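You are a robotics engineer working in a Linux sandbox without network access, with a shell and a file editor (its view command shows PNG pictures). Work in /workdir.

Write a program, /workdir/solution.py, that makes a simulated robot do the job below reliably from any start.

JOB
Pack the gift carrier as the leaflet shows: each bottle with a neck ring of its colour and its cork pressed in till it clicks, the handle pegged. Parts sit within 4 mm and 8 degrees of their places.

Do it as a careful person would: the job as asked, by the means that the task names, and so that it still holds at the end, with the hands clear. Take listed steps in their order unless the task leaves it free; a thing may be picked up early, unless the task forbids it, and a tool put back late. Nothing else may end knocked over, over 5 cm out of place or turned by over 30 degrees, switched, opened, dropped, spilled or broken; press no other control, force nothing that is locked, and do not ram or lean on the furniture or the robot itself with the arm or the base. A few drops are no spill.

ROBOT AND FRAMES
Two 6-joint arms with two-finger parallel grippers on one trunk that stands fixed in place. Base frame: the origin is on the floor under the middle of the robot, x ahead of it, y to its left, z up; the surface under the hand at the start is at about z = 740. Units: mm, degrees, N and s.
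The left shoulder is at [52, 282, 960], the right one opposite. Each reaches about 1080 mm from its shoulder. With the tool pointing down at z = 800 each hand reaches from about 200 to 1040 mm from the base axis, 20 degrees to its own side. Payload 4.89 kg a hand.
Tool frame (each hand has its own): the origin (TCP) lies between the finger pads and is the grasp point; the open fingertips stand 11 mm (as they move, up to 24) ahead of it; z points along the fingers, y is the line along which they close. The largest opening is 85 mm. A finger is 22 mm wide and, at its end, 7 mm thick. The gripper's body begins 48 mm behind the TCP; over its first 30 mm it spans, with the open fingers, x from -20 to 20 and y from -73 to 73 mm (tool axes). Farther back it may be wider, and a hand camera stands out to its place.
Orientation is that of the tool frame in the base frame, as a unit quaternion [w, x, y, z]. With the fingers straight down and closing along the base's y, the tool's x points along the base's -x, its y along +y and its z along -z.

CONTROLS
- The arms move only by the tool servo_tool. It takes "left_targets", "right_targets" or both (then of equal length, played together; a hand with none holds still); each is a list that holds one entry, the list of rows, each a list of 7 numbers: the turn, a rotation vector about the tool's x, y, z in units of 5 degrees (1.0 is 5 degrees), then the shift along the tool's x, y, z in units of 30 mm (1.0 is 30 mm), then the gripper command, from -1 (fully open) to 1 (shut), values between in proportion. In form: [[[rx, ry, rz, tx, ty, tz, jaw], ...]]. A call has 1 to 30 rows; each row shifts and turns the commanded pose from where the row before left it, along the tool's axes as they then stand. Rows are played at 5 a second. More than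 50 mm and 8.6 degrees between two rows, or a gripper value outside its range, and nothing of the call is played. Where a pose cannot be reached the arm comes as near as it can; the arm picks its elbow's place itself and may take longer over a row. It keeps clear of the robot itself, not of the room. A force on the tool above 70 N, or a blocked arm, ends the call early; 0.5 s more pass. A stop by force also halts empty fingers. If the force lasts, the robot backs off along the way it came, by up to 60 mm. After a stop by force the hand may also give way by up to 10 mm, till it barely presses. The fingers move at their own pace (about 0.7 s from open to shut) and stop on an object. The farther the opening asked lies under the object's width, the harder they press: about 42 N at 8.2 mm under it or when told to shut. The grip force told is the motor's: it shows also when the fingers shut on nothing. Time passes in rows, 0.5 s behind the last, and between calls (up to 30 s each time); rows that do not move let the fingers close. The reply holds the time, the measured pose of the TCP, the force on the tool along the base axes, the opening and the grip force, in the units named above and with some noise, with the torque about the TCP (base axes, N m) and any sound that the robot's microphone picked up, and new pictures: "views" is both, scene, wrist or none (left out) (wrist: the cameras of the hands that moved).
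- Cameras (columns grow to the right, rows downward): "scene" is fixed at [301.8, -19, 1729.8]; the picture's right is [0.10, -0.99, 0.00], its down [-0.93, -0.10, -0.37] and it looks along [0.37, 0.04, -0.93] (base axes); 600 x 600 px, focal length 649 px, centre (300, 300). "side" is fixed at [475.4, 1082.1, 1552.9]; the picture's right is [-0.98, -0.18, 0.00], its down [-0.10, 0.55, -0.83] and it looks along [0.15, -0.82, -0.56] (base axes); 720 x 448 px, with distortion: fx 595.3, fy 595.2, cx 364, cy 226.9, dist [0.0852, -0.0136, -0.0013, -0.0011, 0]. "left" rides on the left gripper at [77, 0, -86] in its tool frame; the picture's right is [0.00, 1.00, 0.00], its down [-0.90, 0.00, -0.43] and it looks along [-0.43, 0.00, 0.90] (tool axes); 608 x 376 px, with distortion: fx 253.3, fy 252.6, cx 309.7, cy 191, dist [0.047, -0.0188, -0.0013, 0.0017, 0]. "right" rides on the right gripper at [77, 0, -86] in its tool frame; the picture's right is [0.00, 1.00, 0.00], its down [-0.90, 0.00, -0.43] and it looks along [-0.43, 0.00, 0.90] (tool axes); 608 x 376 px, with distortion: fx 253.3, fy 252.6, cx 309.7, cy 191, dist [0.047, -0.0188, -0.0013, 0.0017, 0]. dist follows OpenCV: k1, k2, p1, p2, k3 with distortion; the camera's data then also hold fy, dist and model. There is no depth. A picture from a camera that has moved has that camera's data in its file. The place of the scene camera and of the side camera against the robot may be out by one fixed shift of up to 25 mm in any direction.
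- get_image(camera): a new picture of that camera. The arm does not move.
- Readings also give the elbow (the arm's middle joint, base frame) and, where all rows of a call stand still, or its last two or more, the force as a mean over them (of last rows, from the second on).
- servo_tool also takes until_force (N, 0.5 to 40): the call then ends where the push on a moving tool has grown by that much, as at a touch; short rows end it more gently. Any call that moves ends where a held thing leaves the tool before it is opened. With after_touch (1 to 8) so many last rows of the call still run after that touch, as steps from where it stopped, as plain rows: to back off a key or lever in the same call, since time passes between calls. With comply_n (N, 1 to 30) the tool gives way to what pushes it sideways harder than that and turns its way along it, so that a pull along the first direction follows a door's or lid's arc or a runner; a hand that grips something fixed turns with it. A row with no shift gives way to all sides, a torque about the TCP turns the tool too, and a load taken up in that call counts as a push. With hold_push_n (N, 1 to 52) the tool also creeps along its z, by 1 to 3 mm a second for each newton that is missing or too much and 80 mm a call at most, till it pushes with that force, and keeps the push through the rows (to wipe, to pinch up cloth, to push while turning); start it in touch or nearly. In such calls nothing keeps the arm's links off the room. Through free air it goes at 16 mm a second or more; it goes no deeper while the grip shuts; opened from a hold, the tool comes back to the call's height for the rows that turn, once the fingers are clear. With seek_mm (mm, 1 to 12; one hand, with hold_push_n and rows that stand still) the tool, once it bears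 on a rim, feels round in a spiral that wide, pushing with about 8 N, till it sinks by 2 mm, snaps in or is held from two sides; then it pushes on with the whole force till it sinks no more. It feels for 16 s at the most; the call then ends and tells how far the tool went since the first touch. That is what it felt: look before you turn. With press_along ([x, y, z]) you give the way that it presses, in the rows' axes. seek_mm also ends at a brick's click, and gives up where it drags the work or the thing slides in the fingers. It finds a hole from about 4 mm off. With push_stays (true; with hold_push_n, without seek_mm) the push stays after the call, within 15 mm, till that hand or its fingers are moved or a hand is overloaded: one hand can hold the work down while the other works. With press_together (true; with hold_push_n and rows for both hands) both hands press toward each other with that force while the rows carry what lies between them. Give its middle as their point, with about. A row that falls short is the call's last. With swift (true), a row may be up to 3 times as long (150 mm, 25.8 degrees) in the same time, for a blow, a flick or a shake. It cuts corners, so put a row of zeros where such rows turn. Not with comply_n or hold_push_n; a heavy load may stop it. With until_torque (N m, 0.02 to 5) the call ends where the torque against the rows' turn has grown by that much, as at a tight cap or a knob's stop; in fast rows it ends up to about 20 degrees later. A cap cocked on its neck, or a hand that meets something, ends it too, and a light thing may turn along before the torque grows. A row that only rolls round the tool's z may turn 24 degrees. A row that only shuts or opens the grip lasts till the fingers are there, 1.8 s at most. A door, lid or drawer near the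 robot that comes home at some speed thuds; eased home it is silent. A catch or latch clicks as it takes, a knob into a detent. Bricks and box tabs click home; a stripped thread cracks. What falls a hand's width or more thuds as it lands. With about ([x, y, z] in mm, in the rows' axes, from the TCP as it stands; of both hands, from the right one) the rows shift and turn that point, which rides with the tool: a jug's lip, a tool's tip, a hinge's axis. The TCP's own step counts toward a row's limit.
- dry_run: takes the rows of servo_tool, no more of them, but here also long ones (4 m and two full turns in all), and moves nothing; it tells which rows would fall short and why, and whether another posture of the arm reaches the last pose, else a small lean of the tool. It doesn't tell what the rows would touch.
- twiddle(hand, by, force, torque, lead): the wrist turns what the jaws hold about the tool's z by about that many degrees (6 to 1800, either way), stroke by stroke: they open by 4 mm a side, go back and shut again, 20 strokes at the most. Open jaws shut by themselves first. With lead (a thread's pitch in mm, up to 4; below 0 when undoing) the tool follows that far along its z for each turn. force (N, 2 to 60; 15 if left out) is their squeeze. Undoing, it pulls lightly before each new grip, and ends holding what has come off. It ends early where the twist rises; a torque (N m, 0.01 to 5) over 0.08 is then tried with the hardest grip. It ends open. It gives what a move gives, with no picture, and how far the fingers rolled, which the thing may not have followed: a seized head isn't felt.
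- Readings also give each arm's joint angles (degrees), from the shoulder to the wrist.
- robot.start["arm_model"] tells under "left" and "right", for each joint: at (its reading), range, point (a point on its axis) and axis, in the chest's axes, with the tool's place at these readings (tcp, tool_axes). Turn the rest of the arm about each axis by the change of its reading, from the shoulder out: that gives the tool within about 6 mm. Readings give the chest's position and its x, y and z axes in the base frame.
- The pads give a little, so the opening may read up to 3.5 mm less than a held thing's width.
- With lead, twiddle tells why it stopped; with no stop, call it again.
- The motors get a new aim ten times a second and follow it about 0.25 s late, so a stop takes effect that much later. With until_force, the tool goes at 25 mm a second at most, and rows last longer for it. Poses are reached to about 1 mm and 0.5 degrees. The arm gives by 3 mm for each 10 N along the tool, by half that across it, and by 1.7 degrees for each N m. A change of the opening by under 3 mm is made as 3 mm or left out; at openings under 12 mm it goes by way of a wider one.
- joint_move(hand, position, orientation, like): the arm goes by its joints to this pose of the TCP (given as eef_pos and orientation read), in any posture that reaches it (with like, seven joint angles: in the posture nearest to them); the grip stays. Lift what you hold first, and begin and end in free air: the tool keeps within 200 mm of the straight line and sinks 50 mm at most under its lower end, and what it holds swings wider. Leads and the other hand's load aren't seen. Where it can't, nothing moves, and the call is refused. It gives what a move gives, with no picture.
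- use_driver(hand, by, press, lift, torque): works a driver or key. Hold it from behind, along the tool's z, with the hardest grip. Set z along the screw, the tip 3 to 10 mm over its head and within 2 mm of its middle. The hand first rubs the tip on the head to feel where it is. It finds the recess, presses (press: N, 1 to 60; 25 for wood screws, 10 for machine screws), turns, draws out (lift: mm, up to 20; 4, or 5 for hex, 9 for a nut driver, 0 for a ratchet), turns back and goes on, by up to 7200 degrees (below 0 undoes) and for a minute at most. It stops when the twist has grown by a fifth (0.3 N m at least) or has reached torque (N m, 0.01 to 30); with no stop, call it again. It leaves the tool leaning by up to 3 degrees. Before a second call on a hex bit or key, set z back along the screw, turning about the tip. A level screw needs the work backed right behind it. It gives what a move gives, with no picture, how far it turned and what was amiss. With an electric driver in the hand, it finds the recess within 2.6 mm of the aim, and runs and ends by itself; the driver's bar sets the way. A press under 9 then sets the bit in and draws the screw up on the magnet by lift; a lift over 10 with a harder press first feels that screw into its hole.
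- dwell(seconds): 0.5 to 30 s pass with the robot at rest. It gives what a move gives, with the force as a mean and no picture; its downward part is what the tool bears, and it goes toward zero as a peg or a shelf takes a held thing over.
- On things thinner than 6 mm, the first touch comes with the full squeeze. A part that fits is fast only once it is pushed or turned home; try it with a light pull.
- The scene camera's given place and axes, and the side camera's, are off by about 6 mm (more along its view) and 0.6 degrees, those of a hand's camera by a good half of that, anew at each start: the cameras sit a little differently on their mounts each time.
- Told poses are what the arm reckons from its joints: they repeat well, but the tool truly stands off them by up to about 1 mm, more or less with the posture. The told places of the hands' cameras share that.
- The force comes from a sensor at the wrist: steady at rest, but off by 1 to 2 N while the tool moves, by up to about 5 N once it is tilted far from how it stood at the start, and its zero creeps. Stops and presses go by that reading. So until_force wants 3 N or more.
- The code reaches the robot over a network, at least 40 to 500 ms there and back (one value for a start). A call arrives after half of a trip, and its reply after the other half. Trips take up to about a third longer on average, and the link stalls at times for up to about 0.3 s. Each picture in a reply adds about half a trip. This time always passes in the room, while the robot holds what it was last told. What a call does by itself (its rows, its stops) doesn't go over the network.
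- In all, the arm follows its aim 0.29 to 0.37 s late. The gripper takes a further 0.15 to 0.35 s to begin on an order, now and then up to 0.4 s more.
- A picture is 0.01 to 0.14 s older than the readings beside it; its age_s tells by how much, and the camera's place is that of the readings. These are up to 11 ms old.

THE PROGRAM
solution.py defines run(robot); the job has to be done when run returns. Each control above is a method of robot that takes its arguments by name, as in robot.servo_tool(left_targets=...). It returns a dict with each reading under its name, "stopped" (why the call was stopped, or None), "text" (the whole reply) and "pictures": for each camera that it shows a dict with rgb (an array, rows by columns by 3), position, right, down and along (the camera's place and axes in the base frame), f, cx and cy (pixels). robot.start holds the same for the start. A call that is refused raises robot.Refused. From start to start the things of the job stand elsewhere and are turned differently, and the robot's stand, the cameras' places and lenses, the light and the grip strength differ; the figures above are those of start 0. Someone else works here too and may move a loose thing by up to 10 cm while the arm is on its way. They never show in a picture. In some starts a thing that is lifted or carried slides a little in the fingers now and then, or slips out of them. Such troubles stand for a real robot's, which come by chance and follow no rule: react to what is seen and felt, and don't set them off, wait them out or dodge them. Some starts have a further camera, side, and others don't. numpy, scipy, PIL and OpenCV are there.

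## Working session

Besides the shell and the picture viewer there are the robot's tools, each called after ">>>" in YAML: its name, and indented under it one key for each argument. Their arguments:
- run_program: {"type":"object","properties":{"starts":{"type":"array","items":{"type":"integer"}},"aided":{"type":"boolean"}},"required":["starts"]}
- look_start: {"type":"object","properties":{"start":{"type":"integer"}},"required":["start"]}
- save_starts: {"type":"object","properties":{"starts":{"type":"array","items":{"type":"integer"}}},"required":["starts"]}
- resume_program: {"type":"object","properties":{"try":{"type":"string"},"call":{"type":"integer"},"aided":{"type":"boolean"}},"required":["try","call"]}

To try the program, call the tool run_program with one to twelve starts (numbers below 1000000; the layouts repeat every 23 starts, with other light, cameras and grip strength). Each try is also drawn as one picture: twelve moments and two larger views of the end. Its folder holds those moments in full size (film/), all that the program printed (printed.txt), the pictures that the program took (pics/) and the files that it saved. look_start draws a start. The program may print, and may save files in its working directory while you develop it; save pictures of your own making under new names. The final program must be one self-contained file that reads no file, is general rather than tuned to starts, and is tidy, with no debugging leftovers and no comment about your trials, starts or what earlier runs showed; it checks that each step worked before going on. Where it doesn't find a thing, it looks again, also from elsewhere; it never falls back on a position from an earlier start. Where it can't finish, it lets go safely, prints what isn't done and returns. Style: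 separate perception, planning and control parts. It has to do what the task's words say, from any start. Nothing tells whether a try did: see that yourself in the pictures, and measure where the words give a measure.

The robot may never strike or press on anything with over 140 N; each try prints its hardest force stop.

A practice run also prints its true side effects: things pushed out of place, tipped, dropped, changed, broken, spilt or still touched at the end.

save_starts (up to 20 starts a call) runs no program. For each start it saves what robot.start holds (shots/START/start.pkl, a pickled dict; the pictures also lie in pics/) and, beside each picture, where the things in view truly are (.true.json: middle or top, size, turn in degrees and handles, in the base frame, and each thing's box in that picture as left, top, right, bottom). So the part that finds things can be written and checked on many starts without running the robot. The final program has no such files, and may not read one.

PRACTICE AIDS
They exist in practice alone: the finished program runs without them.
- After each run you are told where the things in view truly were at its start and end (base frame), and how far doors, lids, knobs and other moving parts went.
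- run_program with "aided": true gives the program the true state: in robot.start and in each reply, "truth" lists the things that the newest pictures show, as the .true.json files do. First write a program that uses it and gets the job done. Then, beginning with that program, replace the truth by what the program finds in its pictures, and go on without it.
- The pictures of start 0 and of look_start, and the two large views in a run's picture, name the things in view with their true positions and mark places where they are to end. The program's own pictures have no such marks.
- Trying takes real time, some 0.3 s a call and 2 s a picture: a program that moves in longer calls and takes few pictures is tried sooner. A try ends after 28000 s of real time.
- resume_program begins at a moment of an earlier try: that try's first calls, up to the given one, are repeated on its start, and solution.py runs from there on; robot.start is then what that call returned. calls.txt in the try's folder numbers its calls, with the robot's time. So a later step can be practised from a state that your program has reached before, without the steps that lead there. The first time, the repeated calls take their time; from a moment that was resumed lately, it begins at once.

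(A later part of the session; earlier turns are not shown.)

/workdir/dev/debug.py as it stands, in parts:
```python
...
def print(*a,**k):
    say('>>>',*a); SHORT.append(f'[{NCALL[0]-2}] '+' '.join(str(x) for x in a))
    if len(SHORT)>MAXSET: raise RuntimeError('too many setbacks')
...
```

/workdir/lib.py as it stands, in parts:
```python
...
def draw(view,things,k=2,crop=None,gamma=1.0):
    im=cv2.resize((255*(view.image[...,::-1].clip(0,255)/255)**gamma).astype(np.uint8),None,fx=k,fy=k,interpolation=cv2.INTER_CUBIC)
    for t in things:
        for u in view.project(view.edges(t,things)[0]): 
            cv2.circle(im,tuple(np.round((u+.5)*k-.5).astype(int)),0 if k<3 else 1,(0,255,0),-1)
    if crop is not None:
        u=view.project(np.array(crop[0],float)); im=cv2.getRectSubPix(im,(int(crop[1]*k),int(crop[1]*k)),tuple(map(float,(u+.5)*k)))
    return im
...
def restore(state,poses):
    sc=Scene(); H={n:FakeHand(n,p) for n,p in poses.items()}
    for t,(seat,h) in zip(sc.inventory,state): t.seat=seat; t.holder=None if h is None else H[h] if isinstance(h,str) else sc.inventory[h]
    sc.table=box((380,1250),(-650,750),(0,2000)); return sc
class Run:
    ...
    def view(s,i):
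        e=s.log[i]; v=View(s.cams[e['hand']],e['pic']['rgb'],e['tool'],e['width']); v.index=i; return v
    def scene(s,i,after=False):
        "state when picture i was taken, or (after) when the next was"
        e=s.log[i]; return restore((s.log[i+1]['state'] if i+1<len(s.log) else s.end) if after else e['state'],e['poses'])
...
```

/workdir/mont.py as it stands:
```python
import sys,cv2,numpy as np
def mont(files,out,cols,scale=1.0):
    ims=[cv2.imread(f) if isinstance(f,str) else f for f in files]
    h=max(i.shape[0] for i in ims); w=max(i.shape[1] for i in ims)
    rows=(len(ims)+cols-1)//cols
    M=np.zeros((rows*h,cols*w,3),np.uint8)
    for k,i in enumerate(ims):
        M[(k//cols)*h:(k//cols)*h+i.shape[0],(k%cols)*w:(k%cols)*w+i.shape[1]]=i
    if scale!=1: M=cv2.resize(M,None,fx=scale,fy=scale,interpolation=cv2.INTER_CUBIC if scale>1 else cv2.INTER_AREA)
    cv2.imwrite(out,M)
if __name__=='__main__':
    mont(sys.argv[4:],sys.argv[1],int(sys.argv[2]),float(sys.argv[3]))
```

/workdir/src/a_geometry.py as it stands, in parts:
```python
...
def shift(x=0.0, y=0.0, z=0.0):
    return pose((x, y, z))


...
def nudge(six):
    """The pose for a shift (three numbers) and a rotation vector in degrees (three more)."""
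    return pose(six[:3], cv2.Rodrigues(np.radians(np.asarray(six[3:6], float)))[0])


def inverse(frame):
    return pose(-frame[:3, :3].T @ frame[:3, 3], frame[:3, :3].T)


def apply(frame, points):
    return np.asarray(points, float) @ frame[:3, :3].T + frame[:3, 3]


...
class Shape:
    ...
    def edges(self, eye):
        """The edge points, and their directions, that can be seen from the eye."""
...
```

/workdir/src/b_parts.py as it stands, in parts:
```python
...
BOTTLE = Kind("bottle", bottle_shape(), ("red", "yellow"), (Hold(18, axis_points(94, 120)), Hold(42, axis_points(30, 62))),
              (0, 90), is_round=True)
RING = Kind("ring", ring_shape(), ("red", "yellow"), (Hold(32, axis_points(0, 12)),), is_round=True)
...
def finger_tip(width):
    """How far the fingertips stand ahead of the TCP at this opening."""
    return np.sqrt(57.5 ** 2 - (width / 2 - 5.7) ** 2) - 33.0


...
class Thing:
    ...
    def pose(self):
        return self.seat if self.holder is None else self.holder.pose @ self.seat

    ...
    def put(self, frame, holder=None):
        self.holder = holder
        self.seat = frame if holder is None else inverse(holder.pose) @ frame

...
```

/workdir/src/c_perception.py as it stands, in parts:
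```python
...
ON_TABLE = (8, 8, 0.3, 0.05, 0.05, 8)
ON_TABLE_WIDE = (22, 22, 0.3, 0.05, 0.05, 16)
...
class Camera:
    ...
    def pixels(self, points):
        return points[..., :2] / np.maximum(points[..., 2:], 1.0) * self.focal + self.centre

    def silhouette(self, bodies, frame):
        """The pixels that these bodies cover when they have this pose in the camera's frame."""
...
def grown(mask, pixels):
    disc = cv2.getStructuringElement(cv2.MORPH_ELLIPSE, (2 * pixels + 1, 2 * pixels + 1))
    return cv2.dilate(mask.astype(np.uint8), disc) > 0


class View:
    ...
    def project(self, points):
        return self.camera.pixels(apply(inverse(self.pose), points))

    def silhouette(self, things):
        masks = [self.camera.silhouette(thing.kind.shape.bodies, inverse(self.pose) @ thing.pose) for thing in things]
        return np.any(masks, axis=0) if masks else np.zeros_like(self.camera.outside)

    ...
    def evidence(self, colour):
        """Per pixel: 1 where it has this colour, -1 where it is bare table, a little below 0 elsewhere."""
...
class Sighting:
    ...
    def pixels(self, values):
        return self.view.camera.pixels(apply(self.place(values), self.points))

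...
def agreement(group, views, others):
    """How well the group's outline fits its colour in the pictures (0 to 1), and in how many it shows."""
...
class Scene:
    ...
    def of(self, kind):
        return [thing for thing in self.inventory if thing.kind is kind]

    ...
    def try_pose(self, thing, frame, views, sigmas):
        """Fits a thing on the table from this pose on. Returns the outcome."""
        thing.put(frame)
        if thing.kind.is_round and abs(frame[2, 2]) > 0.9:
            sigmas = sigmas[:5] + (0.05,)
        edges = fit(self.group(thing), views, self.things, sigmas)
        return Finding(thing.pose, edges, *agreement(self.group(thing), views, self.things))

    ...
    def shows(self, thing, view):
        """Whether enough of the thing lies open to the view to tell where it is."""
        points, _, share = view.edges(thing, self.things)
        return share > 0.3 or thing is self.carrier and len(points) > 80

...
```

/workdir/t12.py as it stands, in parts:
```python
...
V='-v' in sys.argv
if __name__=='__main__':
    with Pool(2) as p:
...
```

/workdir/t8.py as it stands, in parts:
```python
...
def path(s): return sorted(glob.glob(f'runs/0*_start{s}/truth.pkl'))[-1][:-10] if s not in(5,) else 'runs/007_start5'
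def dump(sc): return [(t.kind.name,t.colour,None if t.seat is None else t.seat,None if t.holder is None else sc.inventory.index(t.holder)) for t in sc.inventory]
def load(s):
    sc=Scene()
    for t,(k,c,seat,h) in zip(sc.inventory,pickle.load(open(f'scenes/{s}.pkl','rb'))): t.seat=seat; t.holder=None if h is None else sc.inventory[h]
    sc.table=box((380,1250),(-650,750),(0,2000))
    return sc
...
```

```bash
cd /workdir && grep -n -B8 -A4 '>>>' runs/016_start1/log.txt | cut -c1-220 | head -90
```

```text
49-    v28 hand  [-0. -0. -0.  0.  0.  0.] e0.34 alt 0.38 [ 1.7 -2.3 -0.4] w 18.9 F [-0.8 -0.7 -1.4] ERR[-0.3 -0.5 -0.1] tilt 0/0.1
50-    v28 carrier ok [-0.3 -0.  -0.1 -0.   0.  -0. ] e0.74 c0.95 ERR[-0.3  0.  -0.1] tilt 0/0.1
51-    feel 98 free [-0.3  1.6  3. ] F [ 0.5 -0.8  2.5] M [120  10   0]
52-  reached [-1.3 -0.1  0.   0.1 -0.1  0.1] F [ 0.5 -0.8  2.5]
53-    v29 carrier ok [-0.2  0.   0.  -0.   0.  -0.1] e0.81 c0.95 ERR[-0.6  0.1 -0.1] tilt 0/0.1
54-    v29 bottle ok [-1.1  0.8  0.  -0.  -0.  -0.1] e0.37 ERR[-0.2  0.5 -0.1] tilt 0/0.0
55-TAKE red bottle [579.3 155.9 739.8] call 101 t264 left c1.8 +0/-165>+0/-76 tip [  0.    0.  100.5]
56-    v30 bottle GONE [0. 0. 0. 0. 0. 0.] e0.35 c0.26 ERR[-0.7 -0.1 -0.2] tilt 0/0.0
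57:>>> Setback: the red bottle is not where it was.
58-  search 3 [('red bottle', [579.0, 156.0, 800.0], np.float64(1.0))]
59-TAKE red bottle [579.4 155.6 740. ] call 114 t307 left c1.8 +0/-165>+0/-76 tip [  0.    0.  100.5]
60-    v34 bottle GONE [0. 0. 0. 0. 0. 0.] e0.37 c0.27 ERR[-0.6 -0.4 -0. ] tilt 0/0.0
61:>>> Setback: the red bottle is not where it was.
62-  search 3 [('red bottle', [580.0, 156.0, 800.0], np.float64(1.0))]
63-TAKE red bottle [579.5 155.7 739.9] call 125 t346 left c1.8 +0/-165>+0/-76 tip [  0.    0.  100.5]
64-    v38 bottle GONE [0. 0. 0. 0. 0. 0.] e0.32 c0.26 ERR[-0.5 -0.3 -0.1] tilt 0/0.0
65:>>> Setback: the red bottle is not where it was.
66-  search 3 [('red bottle', [579.0, 156.0, 800.0], np.float64(1.0))]
67-TAKE red bottle [579.5 155.8 739.9] call 136 t384 left c1.8 +0/-165>+0/-76 tip [  0.    0.  100.5]
68-    v42 bottle GONE [0. 0. 0. 0. 0. 0.] e0.33 c0.25 ERR[-0.6 -0.2 -0.1] tilt 0/0.0
69:>>> Setback: the red bottle is not where it was.
70-  search 3 [('red bottle', [580.0, 156.0, 800.0], np.float64(1.0))]
71-TAKE red bottle [579.6 155.9 739.9] call 147 t423 left c1.8 +0/135>+0/-76 tip [  0.    0.  100.5]
72-    v46 bottle ok [ 0.3  0.1  0.  -0.  -0.  -0. ] e0.48 c0.51 ERR[-0.1 -0.  -0.1] tilt 0/0.0
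73-    v47 bottle ok [-0.1 -1.   0.   0.  -0.  -0. ] e0.36 c0.40 ERR[-0.2 -1.  -0.1] tilt 0/0.0
--
111-    v59 carrier ok [ 0.  -0.3  0.  -0.  -0.  -0.2] e0.57 c0.00 ERR[-0.3  0.  -0.2] tilt 0/0.1
112-    feel 212 HIT [ 0.3 -0.9  3.3] F [-1.4 -0.6 -0.7] M [ 160 -180   60]
113-  reached [ 0.9  0.3  0.3 -0.  -0.   0.4] F [-1.4 -0.6 -0.7]
114-    v60 carrier ok [ 0.2 -0.1 -0.  -0.  -0.  -0.1] e0.59 c0.00 ERR[-0.1 -0.1 -0.2] tilt 0/0.1
115-    v60 bottle ok [-0.3  0.1 -0.  -0.  -0.  -0.1] e0.34 ERR[-0.5 -0.5 -0.2] tilt 0/0.1
116-TAKE red ring [523.8  74.  740.1] call 215 t597 left c2.1 +0/-150>+0/-76 tip [0.  0.  1.5]
117-    v61 ring ok [-3.  -0.9  0.  -0.   0.  -0. ] e0.51 c0.77 ERR[-3.1 -0.9  0.1] tilt 0/0.0
118-    v62 ring GONE [0. 0. 0. 0. 0. 0.] e0.01 c0.00 
119:>>> Setback: the red ring is not where it was.
120-  search 3 [('red ring', [581.0, 100.0, 746.0], np.float64(1.0))]
121-TAKE red ring [581.3 100.1 740. ] call 231 t646 left c2.1 +0/45>+0/-76 tip [0.  0.  1.5]
122-    v66 ring ok [ 0.1 -0.2 -0.  -0.  -0.   0. ] e0.87 c0.97 ERR[ 0.4 -0.1 -0. ] tilt 0/0.0
123-    v67 ring ok [-0.  -0.3 -0.1  0.  -0.   0. ] e0.83 c0.96 ERR[ 0.4 -0.3 -0.1] tilt 0/0.0
```

```bash
cd /workdir && export OMP_NUM_THREADS=1 && python3 - <<'E'
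from lib import *
o=[]
for name,idx in (('016_start15',[22,23,24]),('016_start18',[16,17,21])):
    r=Run(name)
    for i in idx:
        sc=r.scene(i,True)
        v=r.view(i)
        e=r.log[i]
        sc=restore(r.log[i+1]['state'] if i+1<len(r.log) else r.end,e['poses'])
        held=[t for t in sc.things if isinstance(t.holder,FakeHand)]
        im=draw(v,held,2,gamma=.8)[:,2*190:2*430].copy()
        cv2.putText(im,name+' '+str(i),(5,20),0,.7,(0,255,255),2); o.append(im)
mont(o,'v/a.png',3)
E
```

```text
(no output)
```

View /workdir/v/a.png

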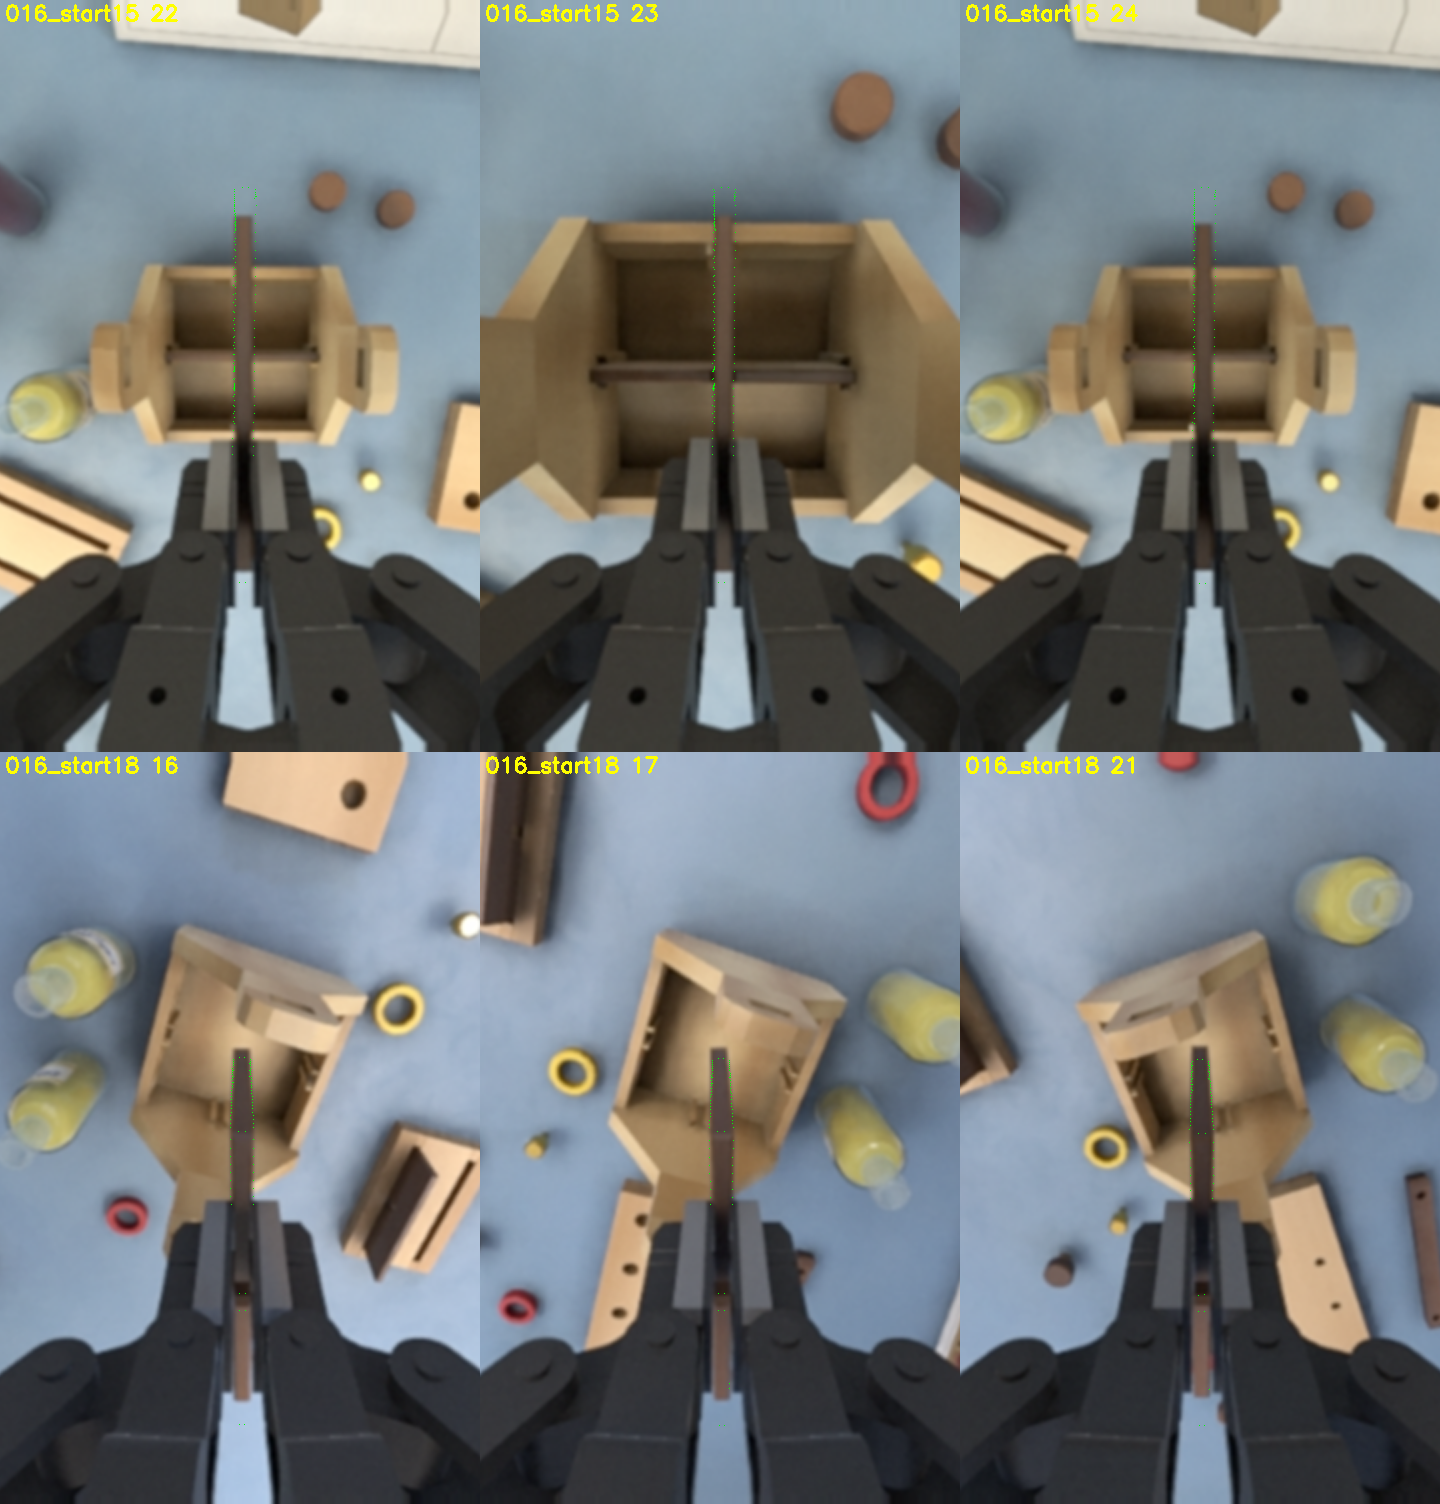

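```bash
cd /workdir && export OMP_NUM_THREADS=1 && python3 - <<'E'
from lib import *
r=Run('016_start1')
o=[]
for i,kind in ((30,BOTTLE),(34,BOTTLE),(46,BOTTLE),(61,RING)):
    sc=r.scene(i); v=r.view(i)
    t=min(sc.of(kind),key=lambda t:np.linalg.norm(t.pose[:2,3]-v.tool[:2,3]))
    p0=t.pose.copy()
    o.append(draw(v,[],4,crop=(t.middle,90)))
    o.append(draw(v,[t],4,crop=(t.middle,90)))
    for sg in (ON_TABLE,ON_TABLE_WIDE):
        f=sc.try_pose(t,p0,[v],sg); print(i,f.pose[:3,3]-p0[:3,3],f.edges,f.colour,f.seen)
    t.put(p0); print('   at rest',agreement([t],[v],sc.things))
    ev=v.evidence(t.colour); u=v.project(t.middle)
    im=cv2.resize(((ev+1)*127).astype(np.uint8),None,fx=4,fy=4,interpolation=cv2.INTER_NEAREST)
    o.append(cv2.cvtColor(cv2.getRectSubPix(im,(360,360),tuple(map(float,(u+.5)*4))),cv2.COLOR_GRAY2BGR))
mont(o,'v/a.png',3)
E
```

```text
30 [0.82 3.69 0.  ] 0.344271213908047 0.2640122175216675 1.0
30 [0.93 3.74 0.  ] 0.34532015476476235 0.2641066014766693 1.0
   at rest (np.float64(0.2799925208091736), np.float64(1.0))
34 [2.95 0.79 0.  ] 0.36775323384863173 0.2699339985847473 1.0
34 [ 3.31 -0.82 -0.  ] 0.32051328060111167 0.2649216651916504 1.0
   at rest (np.float64(0.2777235507965088), np.float64(1.0))
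46 [0.3  0.1  0.01] 0.47428356105046426 0.5068923830986023 1.0
46 [0.29 0.1  0.01] 0.48375830660687913 0.5068923830986023 1.0
   at rest (np.float64(0.5057739615440369), np.float64(1.0))
61 [-2.97 -0.94  0.01] 0.5060592320046191 0.7685784101486206 1.0
61 [-2.98 -0.93  0.01] 0.5058185797724348 0.7685784101486206 1.0
   at rest (np.float64(0.9860399961471558), np.float64(1.0))
```

View /workdir/v/a.png

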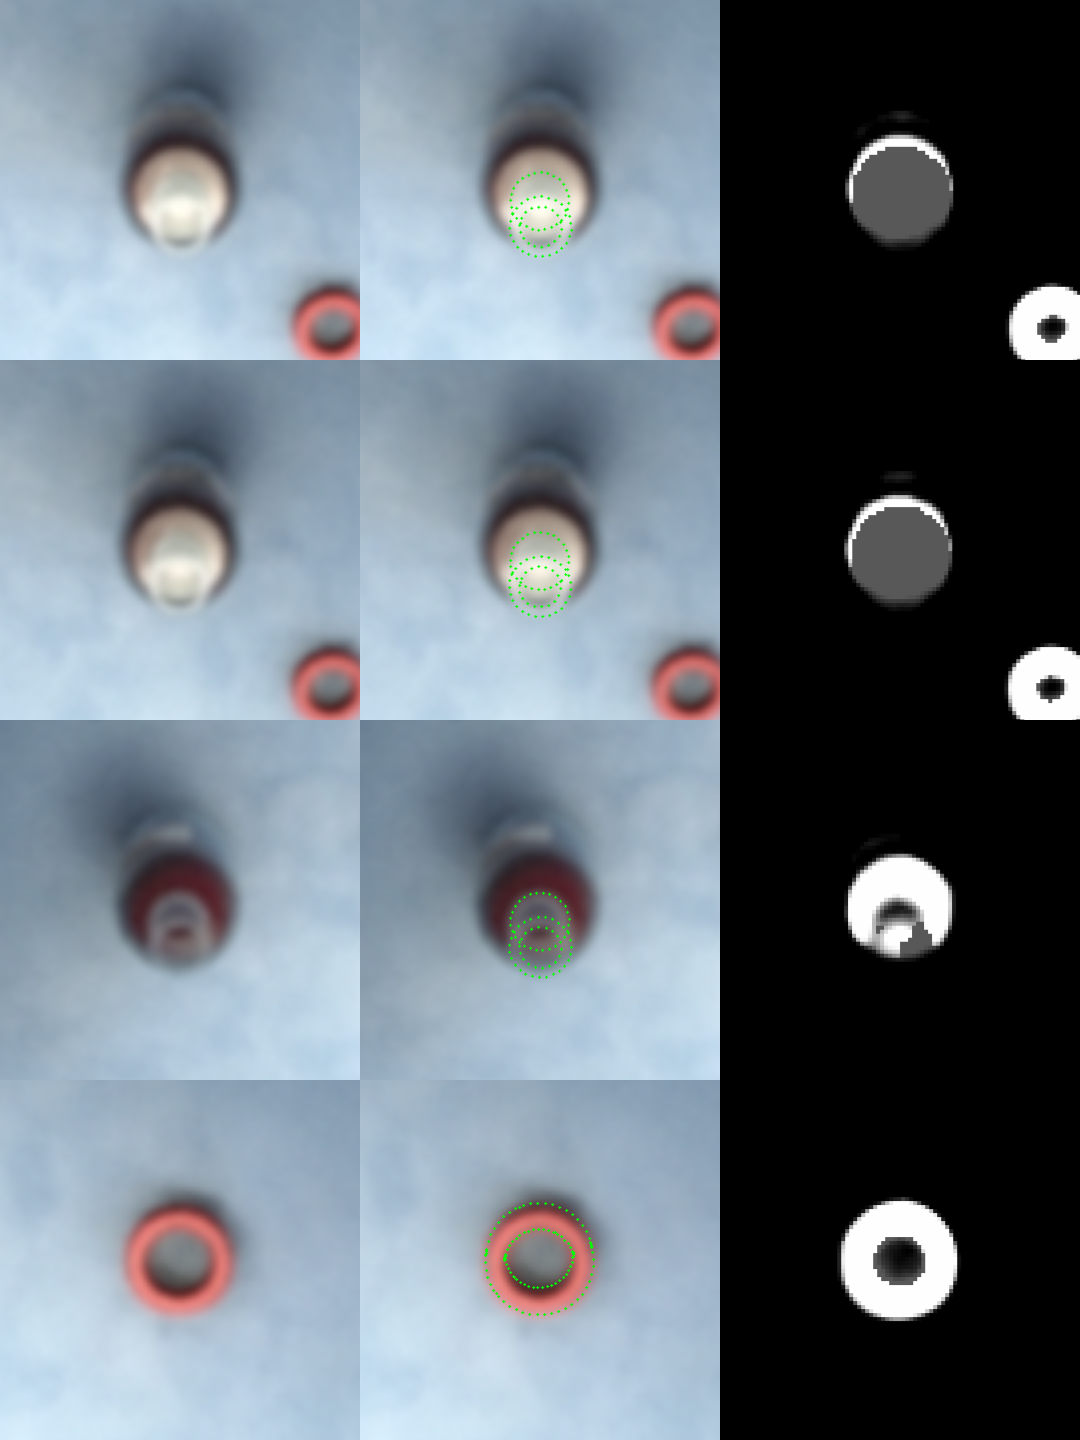

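```bash
cd /workdir && export OMP_NUM_THREADS=1 && cat > t25.py <<'E'
# collect in-hand samples
from lib import *
import os
S=[]
for d in sorted(glob.glob('runs/01[3-9]_*')+glob.glob('runs/0[2-9]*')):
    name=os.path.basename(d)
    if not os.path.exists(d+'/log.pkl'): continue
    r=Run(name)
    for i,e in enumerate(r.log):
        sc=r.scene(i)
        for k,t in enumerate(sc.inventory):
            if isinstance(t.holder,FakeHand) and t.holder.name==e['hand'] and e['truth']:
                key={'handle bar':'bar','slot-up divider':'divider','slot-down divider':'divider'}.get(t.kind.name,t.kind.name)
                U=[u for u in e['truth'] if key in u['name'] and (key!='bottle' or 'carrier' not in u['name'])]
                u=min(U,key=lambda u:np.linalg.norm(u['centre']-t.middle)) if U else None
                if u is not None and np.linalg.norm(u['centre']-t.middle)>30: u=None
                if e['width']<3: continue
                S.append(dict(run=name,i=i,k=k,kind=t.kind.name,u=u,err=None if u is None else t.middle-u['centre']))
pickle.dump(S,open('inhand.pkl','wb'))
import collections
print(collections.Counter((s['kind'],s['u'] is not None) for s in S))
for s in S:
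    if s['u'] is not None and np.linalg.norm(s['err'])>2.3: print(s['run'],s['i'],s['kind'],s['err'],s['u']['tilt'])
print([s['u'] for s in S if s['run']=='016_start15'][-1])
E
python3 t25.py
```

```text
Counter({('bottle', True): 77, ('ring', True): 72, ('slot-up divider', True): 43, ('slot-down divider', True): 36, ('cork', True): 34, ('cork', False): 30, ('handle bar', True): 29, ('peg', True): 17})
013_start1 27 bottle [-0.54  2.94 -0.24] 1
013_start1 28 bottle [-0.08  3.3  -0.53] 0
013_start1 32 bottle [-0.92  3.31 -0.93] 0
013_start1 33 bottle [-1.64  2.63 -0.23] 0
013_start1 63 ring [-2.05 -3.19 -6.13] 2
013_start1 78 cork [ 0.59 -4.13 -6.18] 1
013_start1 79 cork [ 0.38 -4.94 -6.26] 1
013_start15 27 bottle [-1.4   2.77  0.24] 0
013_start15 28 bottle [-2.28  1.67  0.34] 0
013_start15 33 bottle [-2.24  1.23 -0.5 ] 0
013_start15 47 ring [-0.51 -1.34 -4.63] 1
013_start15 48 ring [ 1.55 -4.94 -6.93] 5
013_start15 53 ring [ 1.73 -4.8  -6.98] 5
013_start15 58 ring [-2.38 -5.09 -6.77] 4
013_start15 68 cork [-1.27 -0.77 -3.19] 2
013_start15 73 cork [-2.16 -4.74 -6.48] 3
013_start15 74 cork [-1.36 -5.5  -6.87] 3
013_start18 27 bottle [-1.2   4.03 -0.71] 0
013_start18 28 bottle [-0.82  3.86  0.12] 1
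013_start18 68 cork [-1.6  -3.07 -4.07] 2
013_start20 28 bottle [-0.93  2.1   0.24] 1
013_start20 68 cork [ 1.37  3.91 -7.07] 4
014_start15 37 bottle [-0.8  -2.45  0.65] 0
014_start15 38 bottle [-0.55 -2.75  0.35] 0
014_start15 77 cork [-0.93 -1.52 -8.19] 1
014_start15 78 cork [-0.98 -0.45 -8.18] 1
014_start20 104 peg [ 0.37 -1.74 -3.1 ] 2
014_start20 105 peg [-0.14 -1.91 -3.63] 2
016_start15 22 slot-down divider [ 3.5  -0.14 13.3 ] 173
016_start15 23 slot-down divider [ 4.25  0.11 12.6 ] 173
016_start15 24 slot-down divider [ 6.03  0.3  15.19] 168
016_start15 25 slot-down divider [ 5.24  0.14 15.74] 168
016_start15 26 slot-down divider [ 5.71  0.08 15.13] 167
016_start15 27 slot-down divider [ 7.76  0.19 17.3 ] 164
016_start15 28 slot-down divider [ 7.46  0.79 18.01] 163
016_start15 29 slot-down divider [ 7.85  1.02 17.39] 163
016_start15 30 slot-down divider [ 8.21  0.4  18.44] 162
016_start15 31 slot-down divider [ 7.79  0.67 17.62] 162
016_start15 32 slot-down divider [ 8.38  0.79 17.42] 162
016_start15 33 slot-down divider [ 8.18  0.75 17.31] 162
016_start15 34 slot-down divider [ 8.1   1.13 18.24] 162
016_start15 35 slot-down divider [ 7.7   0.4  18.03] 162
016_start18 16 slot-up divider [-0.18  1.55  3.06] 4
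016_start18 17 slot-up divider [ 1.12 -1.55  2.96] 5
016_start18 18 slot-up divider [ 1.09 -1.84  3.68] 5
016_start18 19 slot-up divider [0.19 2.65 3.36] 6
016_start18 20 slot-up divider [-0.46 -2.34  3.58] 6
016_start18 21 slot-up divider [-0.87 -2.08  3.66] 6
016_start18 22 slot-up divider [-1.31 -2.96  4.06] 6
{'name': 'slotted divider', 'centre': [821.0, 108.0, 814.0], 'size': [95.0, 5.0, 52.0], 'yaw': -171.0, 'tilt': 162, 'foot_top_z': [775.0, 854.0]}
```

```bash
cd /workdir && export OMP_NUM_THREADS=1 && cat > t26.py <<'E'
from lib import *
S=pickle.load(open('inhand.pkl','rb'))
RUNS={}
def get(s):
    if s['run'] not in RUNS: RUNS[s['run']]=Run(s['run'])
    r=RUNS[s['run']]; sc=r.scene(s['i']); t=sc.inventory[s['k']]; t.width=t.kind.holds[0].width
    return sc,t,r.view(s['i'])
C0=float(os.environ.get('C0',0.3)); SH=float(os.environ.get('SH',2))
def edge_maps(view,bins=12):
    if not hasattr(view,'em'):
        right,down=view.gradients
        m=[np.linalg.norm(right*-np.sin(a)+down*np.cos(a),axis=-1) for a in np.arange(bins)*np.pi/bins]
        st=np.array([(m[i]-m[(i+bins//2)%bins]).clip(0) for i in range(bins)])
        fingers=view.camera.silhouette(view.gripper.bodies,inverse(view.camera.mount))
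        view.em=((st/(st+8)-C0)*~(grown(fingers,2)|view.camera.outside)).astype(np.float32)
        view.em[:,[0,-1]]=0; view.em[:,:,[0,-1]]=0
    return view.em
def scorer(thing,view,pads):
    pts,dirs=thing.kind.shape.edges(apply(inverse(thing.pose),view.pose[:3,3]))
    loc=inverse(pads)@thing.pose
    every=len(pts)//150+1
    pts,dirs=apply(loc,pts[::every]),dirs[::every]@loc[:3,:3].T
    em=edge_maps(view); seen=inverse(view.pose)@pads
    w=np.where(np.abs(dirs[:,1])>0.9,SH,1.0).astype(np.float32) if not thing.kind.is_round else 1.0
    def score(trials):
        ch=np.tile(np.eye(4),(len(trials),1,1)); a=np.radians(trials[:,2])
        ch[:,0,0]=ch[:,2,2]=np.cos(a); ch[:,0,2]=np.sin(a); ch[:,2,0]=-np.sin(a); ch[:,0,3]=trials[:,0]; ch[:,2,3]=trials[:,1]
        fr=(seen@ch).astype(np.float32)
        f=lambda p: view.camera.pixels(p.astype(np.float32)@fr[:,:3,:3].swapaxes(1,2)+fr[:,None,:3,3]).astype(np.float32)
        a=f(pts); d=f(pts+dirs)-a
        b=np.round(np.arctan2(d[...,1],d[...,0])*(12/np.pi)).astype(int)%12
        c=np.round(a[...,0]).astype(int).clip(0,em.shape[2]-1); r=np.round(a[...,1]).astype(int).clip(0,em.shape[1]-1)
        return (em[b,r,c]*np.linalg.norm(d,axis=-1)*w).sum(axis=1)*every
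    return score
def wide(thing,view):
    pads=view.tool@shift(z=finger_tip(thing.width)-6)
    score=scorer(thing,view,pads); ch=np.random.default_rng(0)
    lo,hi=np.array([-9,-4,-18.]),np.array([9,18,18.])
    def opt(lo,hi,n):
        tr=ch.uniform(lo,hi,(n,3))
        for sp in (1/25,1/60,0):
            sc=score(tr); o=np.argsort(-sc)[:40]
            best=tr[o[0]],sc[o[0]]
            tr=(tr[o][:,None]+sp*(hi-lo)*ch.normal(size=(40,n//160+1,3))).reshape(-1,3).clip(lo,hi)
        return best
    h=np.array([1,.7,.7])
    return opt(-h,h,500),opt(lo,hi,12000),pads
if __name__=='__main__':
    kinds=sys.argv[1].split(',')
    for s in S:
        if s['u'] is None or not any(k in s['kind'] for k in kinds): continue
        sc,t,v=get(s)
        if not sc.shows(t,v): continue
        t0=time.time(); (n,sn),(w,sw),pads=wide(t,v)
        m=apply(pads@nudge([w[0],0,w[1],0,w[2],0])@inverse(pads),t.middle)
        R=v.tool[:3,:3]
        print(s['run'][:3],s['run'][9:],s['i'],s['kind'][:9],'near %.0f wide %.0f'%(sn,sw),w.round(1),'err0',(s['err']@R)[::2].round(1),'err',((m-s['u']['centre'])@R)[::2].round(1),s['u']['tilt'],'%.1fs'%(time.time()-t0))
E
python3 t26.py divider | cut -c1-130
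```

```text
013 1 16 slot-up d near 41 wide 47 [ 3.   6.6 -8.6] err0 [0.1 0.5] err [-0.3  4.1] 1 0.4s
013 1 17 slot-up d near 41 wide 41 [-0.   1.1 -0.3] err0 [0.2 0.4] err [0.  1.4] 1 0.3s
013 1 22 slot-down near 28 wide 29 [-1.2  0.3 -1. ] err0 [ 0.4 -0.6] err [-1.1 -0.7] 180 0.3s
013 1 23 slot-down near 27 wide 28 [-2.1  2.  -0.2] err0 [-0.2  0. ] err [-2.4  2. ] 180 0.3s
013 15 16 slot-up d near 42 wide 47 [-1.   2.8 -0.1] err0 [-0.3 -0.4] err [-1.3  2.4] 0 0.4s
013 15 17 slot-up d near 29 wide 32 [-9.  16.1 -9.2] err0 [-0.4 -0.4] err [-13.1  12.7] 0 0.3s
013 15 22 slot-down near 58 wide 67 [  2.3  -1.7 -13.5] err0 [-0.7  0.3] err [-3.9  4.2] 180 0.3s
013 15 23 slot-down near 40 wide 47 [-0.1  0.9 -7. ] err0 [-0.7  0.1] err [-3.4  4.1] 180 0.3s
013 18 16 slot-up d near 44 wide 47 [-0.9  2.4 -1. ] err0 [-0.8 -0.1] err [-2.1  2. ] 0 0.3s
013 18 17 slot-up d near 22 wide 31 [-9.   5.5  0.7] err0 [-0.7  0.5] err [-9.4  6.3] 0 0.3s
013 18 22 slot-down near 35 wide 42 [-5.6  5.5 -1. ] err0 [0.3 0.3] err [-5.7  5.3] 180 0.2s
013 18 23 slot-down near 28 wide 31 [-3.1  3.3  1.9] err0 [-0.  -0.3] err [-2.4  3.8] 180 0.2s
013 20 16 slot-up d near 35 wide 37 [-1.1  2.3 -0.2] err0 [0.2 0.8] err [-1.  3.] 0 0.3s
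013 20 22 slot-down near 61 wide 63 [ 0.6  1.  -4.8] err0 [ 0.2 -0.2] err [-1.   2.9] 180 0.3s
013 20 23 slot-down near 54 wide 55 [0.  0.9 0.7] err0 [ 0.1 -0.3] err [0.4 0.4] 180 0.3s
014 1 16 slot-up d near 40 wide 43 [ 1.9  7.2 -6.3] err0 [-0.3  0.6] err [-0.9  5.8] 0 0.3s
014 1 17 slot-up d near 36 wide 42 [-1.   3.  -1.2] err0 [-0.1  0.4] err [-1.5  3. ] 0 0.3s
014 1 22 slot-down near 27 wide 29 [-2.9  3.2  0.2] err0 [-0.1 -0. ] err [-3.   3.3] 180 0.3s
014 1 23 slot-down near 25 wide 25 [-2.   1.7 -0.2] err0 [-0.6 -0.1] err [-2.7  1.5] 180 0.3s
014 15 16 slot-up d near 45 wide 48 [-2.5  3.2 -1. ] err0 [0.4 0.2] err [-2.5  3.1] 0 0.3s
014 15 17 slot-up d near 29 wide 33 [ -3.9  17.6 -16.2] err0 [0.3 0.1] err [-9.8 12.6] 0 0.3s
014 15 22 slot-down near 59 wide 65 [  2.8  -3.4 -17.6] err0 [-0.8 -0.3] err [-5.4  3.3] 180 0.3s
014 15 23 slot-down near 41 wide 44 [  0.4  -1.  -13. ] err0 [-0.2  0.1] err [-5.1  4.5] 180 0.3s
014 18 16 slot-up d near 46 wide 48 [-1.6  2.9 -0.6] err0 [ 0.2 -0.1] err [-1.7  2.7] 0 0.3s
014 18 17 slot-up d near 24 wide 33 [-6.3  9.4 -5.4] err0 [ 0.  -0.3] err [-8.5  7.4] 0 0.2s
014 18 22 slot-down near 39 wide 41 [-4.7  4.5 -0.8] err0 [-0.5  0.1] err [-5.4  4.3] 180 0.2s
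014 18 23 slot-down near 32 wide 35 [-3.9  5.9  2.8] err0 [-0.4  0.2] err [-3.2  7.3] 180 0.2s
014 20 16 slot-up d near 35 wide 38 [-0.9  1.9 -1. ] err0 [-0.2  0.2] err [-1.5  1.8] 0 0.3s
014 20 17 slot-up d near 25 wide 27 [-1.7 -3.2  4.6] err0 [0.  0.8] err [ 0.3 -1.1] 0 0.3s
014 20 22 slot-down near 59 wide 61 [ 1.7 -1.  -8.7] err0 [0.1 0.1] err [-1.5  2.9] 180 0.3s
014 20 23 slot-down near 52 wide 54 [ 0.1  1.  -2.6] err0 [-0.2  0.6] err [-1.   2.8] 180 0.3s
016 1 16 slot-up d near 39 wide 43 [ 1.6  7.4 -6.2] err0 [0.2 0.6] err [-0.7  6.1] 0 0.4s
016 1 22 slot-down near 26 wide 29 [-1.8  2.3  0.4] err0 [-0.2  0.1] err [-1.9  2.6] 180 0.3s
016 1 23 slot-down near 23 wide 23 [-1.5  1.9  0.7] err0 [-0.9 -0.5] err [-2.1  1.7] 180 0.3s
016 13 16 slot-up d near 62 wide 65 [-1.   3.9 -1.7] err0 [0.1 0.5] err [-1.6  3.8] 5 0.4s
016 13 17 slot-up d near 43 wide 45 [-1.6  4.7 -3.2] err0 [-0.3  0.1] err [-3.2  3.7] 0 0.3s
016 13 22 slot-down near 73 wide 77 [ 2.1 -1.  -4.9] err0 [-1.3  0.8] err [-1.1  1.5] 179 0.3s
016 13 23 slot-down near 62 wide 70 [ 1.7 -1.  -5.5] err0 [-0.5  1.3] err [-1.   2.2] 180 0.3s
016 15 16 slot-up d near 48 wide 49 [-1.6  2.  -0.5] err0 [0.1 0.5] err [-1.7  2.3] 0 0.3s
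016 15 22 slot-down near 0 wide 35 [ -4.1  13.  -15.8] err0 [  7.8 -11.3] err [-3.1  5.7] 173 0.3s
016 15 23 slot-down near 19 wide 43 [ -4.2   7.5 -16. ] err0 [  8.3 -10.4] err [-2.7  1.1] 173 0.3s
016 15 24 slot-down near 17 wide 42 [-8.7 12.7 12.1] err0 [ 10.9 -12.2] err [ 6.4 -3.7] 168 0.3s
016 15 25 slot-down near 16 wide 41 [ -5.2  15.4 -18. ] err0 [ 10.3 -13. ] err [-2.7  6.8] 168 0.3s
016 15 26 slot-down near 8 wide 43 [ -8.8  12.9 -10.9] err0 [ 10.5 -12.3] err [-2.8  3.6] 167 0.3s
016 15 27 slot-down near 1 wide 40 [ -8.   11.3 -17. ] err0 [ 13.2 -13.6] err [-2.2  1.9] 164 0.3s
016 15 28 slot-down near 3 wide 41 [ -9.   13.  -12.6] err0 [ 13.2 -14.3] err [-1.1  2. ] 163 0.3s
016 15 29 slot-down near 6 wide 39 [ -6.9   9.1 -17.1] err0 [ 13.4 -13.6] err [-0.9 -0.3] 163 0.3s
016 15 30 slot-down near 0 wide 37 [ -8.3  11.1 -15. ] err0 [ 14.  -14.5] err [-0.7  0.5] 162 0.3s
016 15 31 slot-down near 13 wide 43 [ -4.8   7.4 -18. ] err0 [ 13.4 -13.8] err [ 0.9 -2.1] 162 0.3s
016 15 32 slot-down near 7 wide 40 [ -8.5  11.4 -15.7] err0 [ 13.9 -13.4] err [-1.3  1.9] 162 0.3s
016 15 33 slot-down near 13 wide 42 [ -5.3   7.4 -18. ] err0 [ 13.7 -13.4] err [ 0.6 -1.6] 162 0.3s
016 15 34 slot-down near 6 wide 40 [ -8.6  11.6 -15.6] err0 [ 13.9 -14.3] err [-1.4  1.2] 162 0.3s
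016 15 35 slot-down near 12 wide 40 [ -4.7   7.4 -18. ] err0 [ 13.4 -14.3] err [ 0.9 -2.5] 162 0.3s
016 17 16 slot-up d near 54 wide 56 [-1.9  1.7 -0. ] err0 [0.7 0.7] err [-1.2  2.5] 1 0.3s
016 17 17 slot-up d near 26 wide 33 [ 1.7 -0.4 -4.7] err0 [ 0.7 -0.2] err [ 0.5 -2.1] 0 0.3s
016 17 22 slot-down near 78 wide 85 [ 1.2 -1.4 -7.5] err0 [0.5 0.4] err [-1.2  2.3] 180 0.3s
016 17 23 slot-down near 73 wide 77 [ 0.3 15.  11. ] err0 [-0.1 -0.3] err [3.6 9.3] 180 0.3s
016 18 16 slot-up d near 40 wide 59 [-0.7  3.4  4.3] err0 [-1.6 -3. ] err [-0.4  1.5] 4 0.3s
016 18 17 slot-up d near 34 wide 46 [-2.   5.4  4.1] err0 [-1.8 -3. ] err [-2.   3.6] 5 0.3s
016 18 18 slot-up d near 32 wide 46 [-1.4  4.9  3.7] err0 [-2.1 -3.7] err [-1.9  2.3] 5 0.3s
016 18 19 slot-up d near 26 wide 49 [-1.5  5.3  4.2] err0 [-2.6 -3.4] err [-2.2  3.1] 6 0.2s
016 18 20 slot-up d near 31 wide 54 [-0.1  4.   5.1] err0 [-2.3 -3.6] err [-0.1  1.9] 6 0.3s
016 18 21 slot-up d near 34 wide 54 [-0.9  4.8  4.8] err0 [-2.2 -3.7] err [-1.   2.5] 6 0.3s
016 18 22 slot-up d near 34 wide 53 [-1.8 -0.2  9.1] err0 [-3.2 -4.1] err [-0.8 -1.8] 6 0.3s
```

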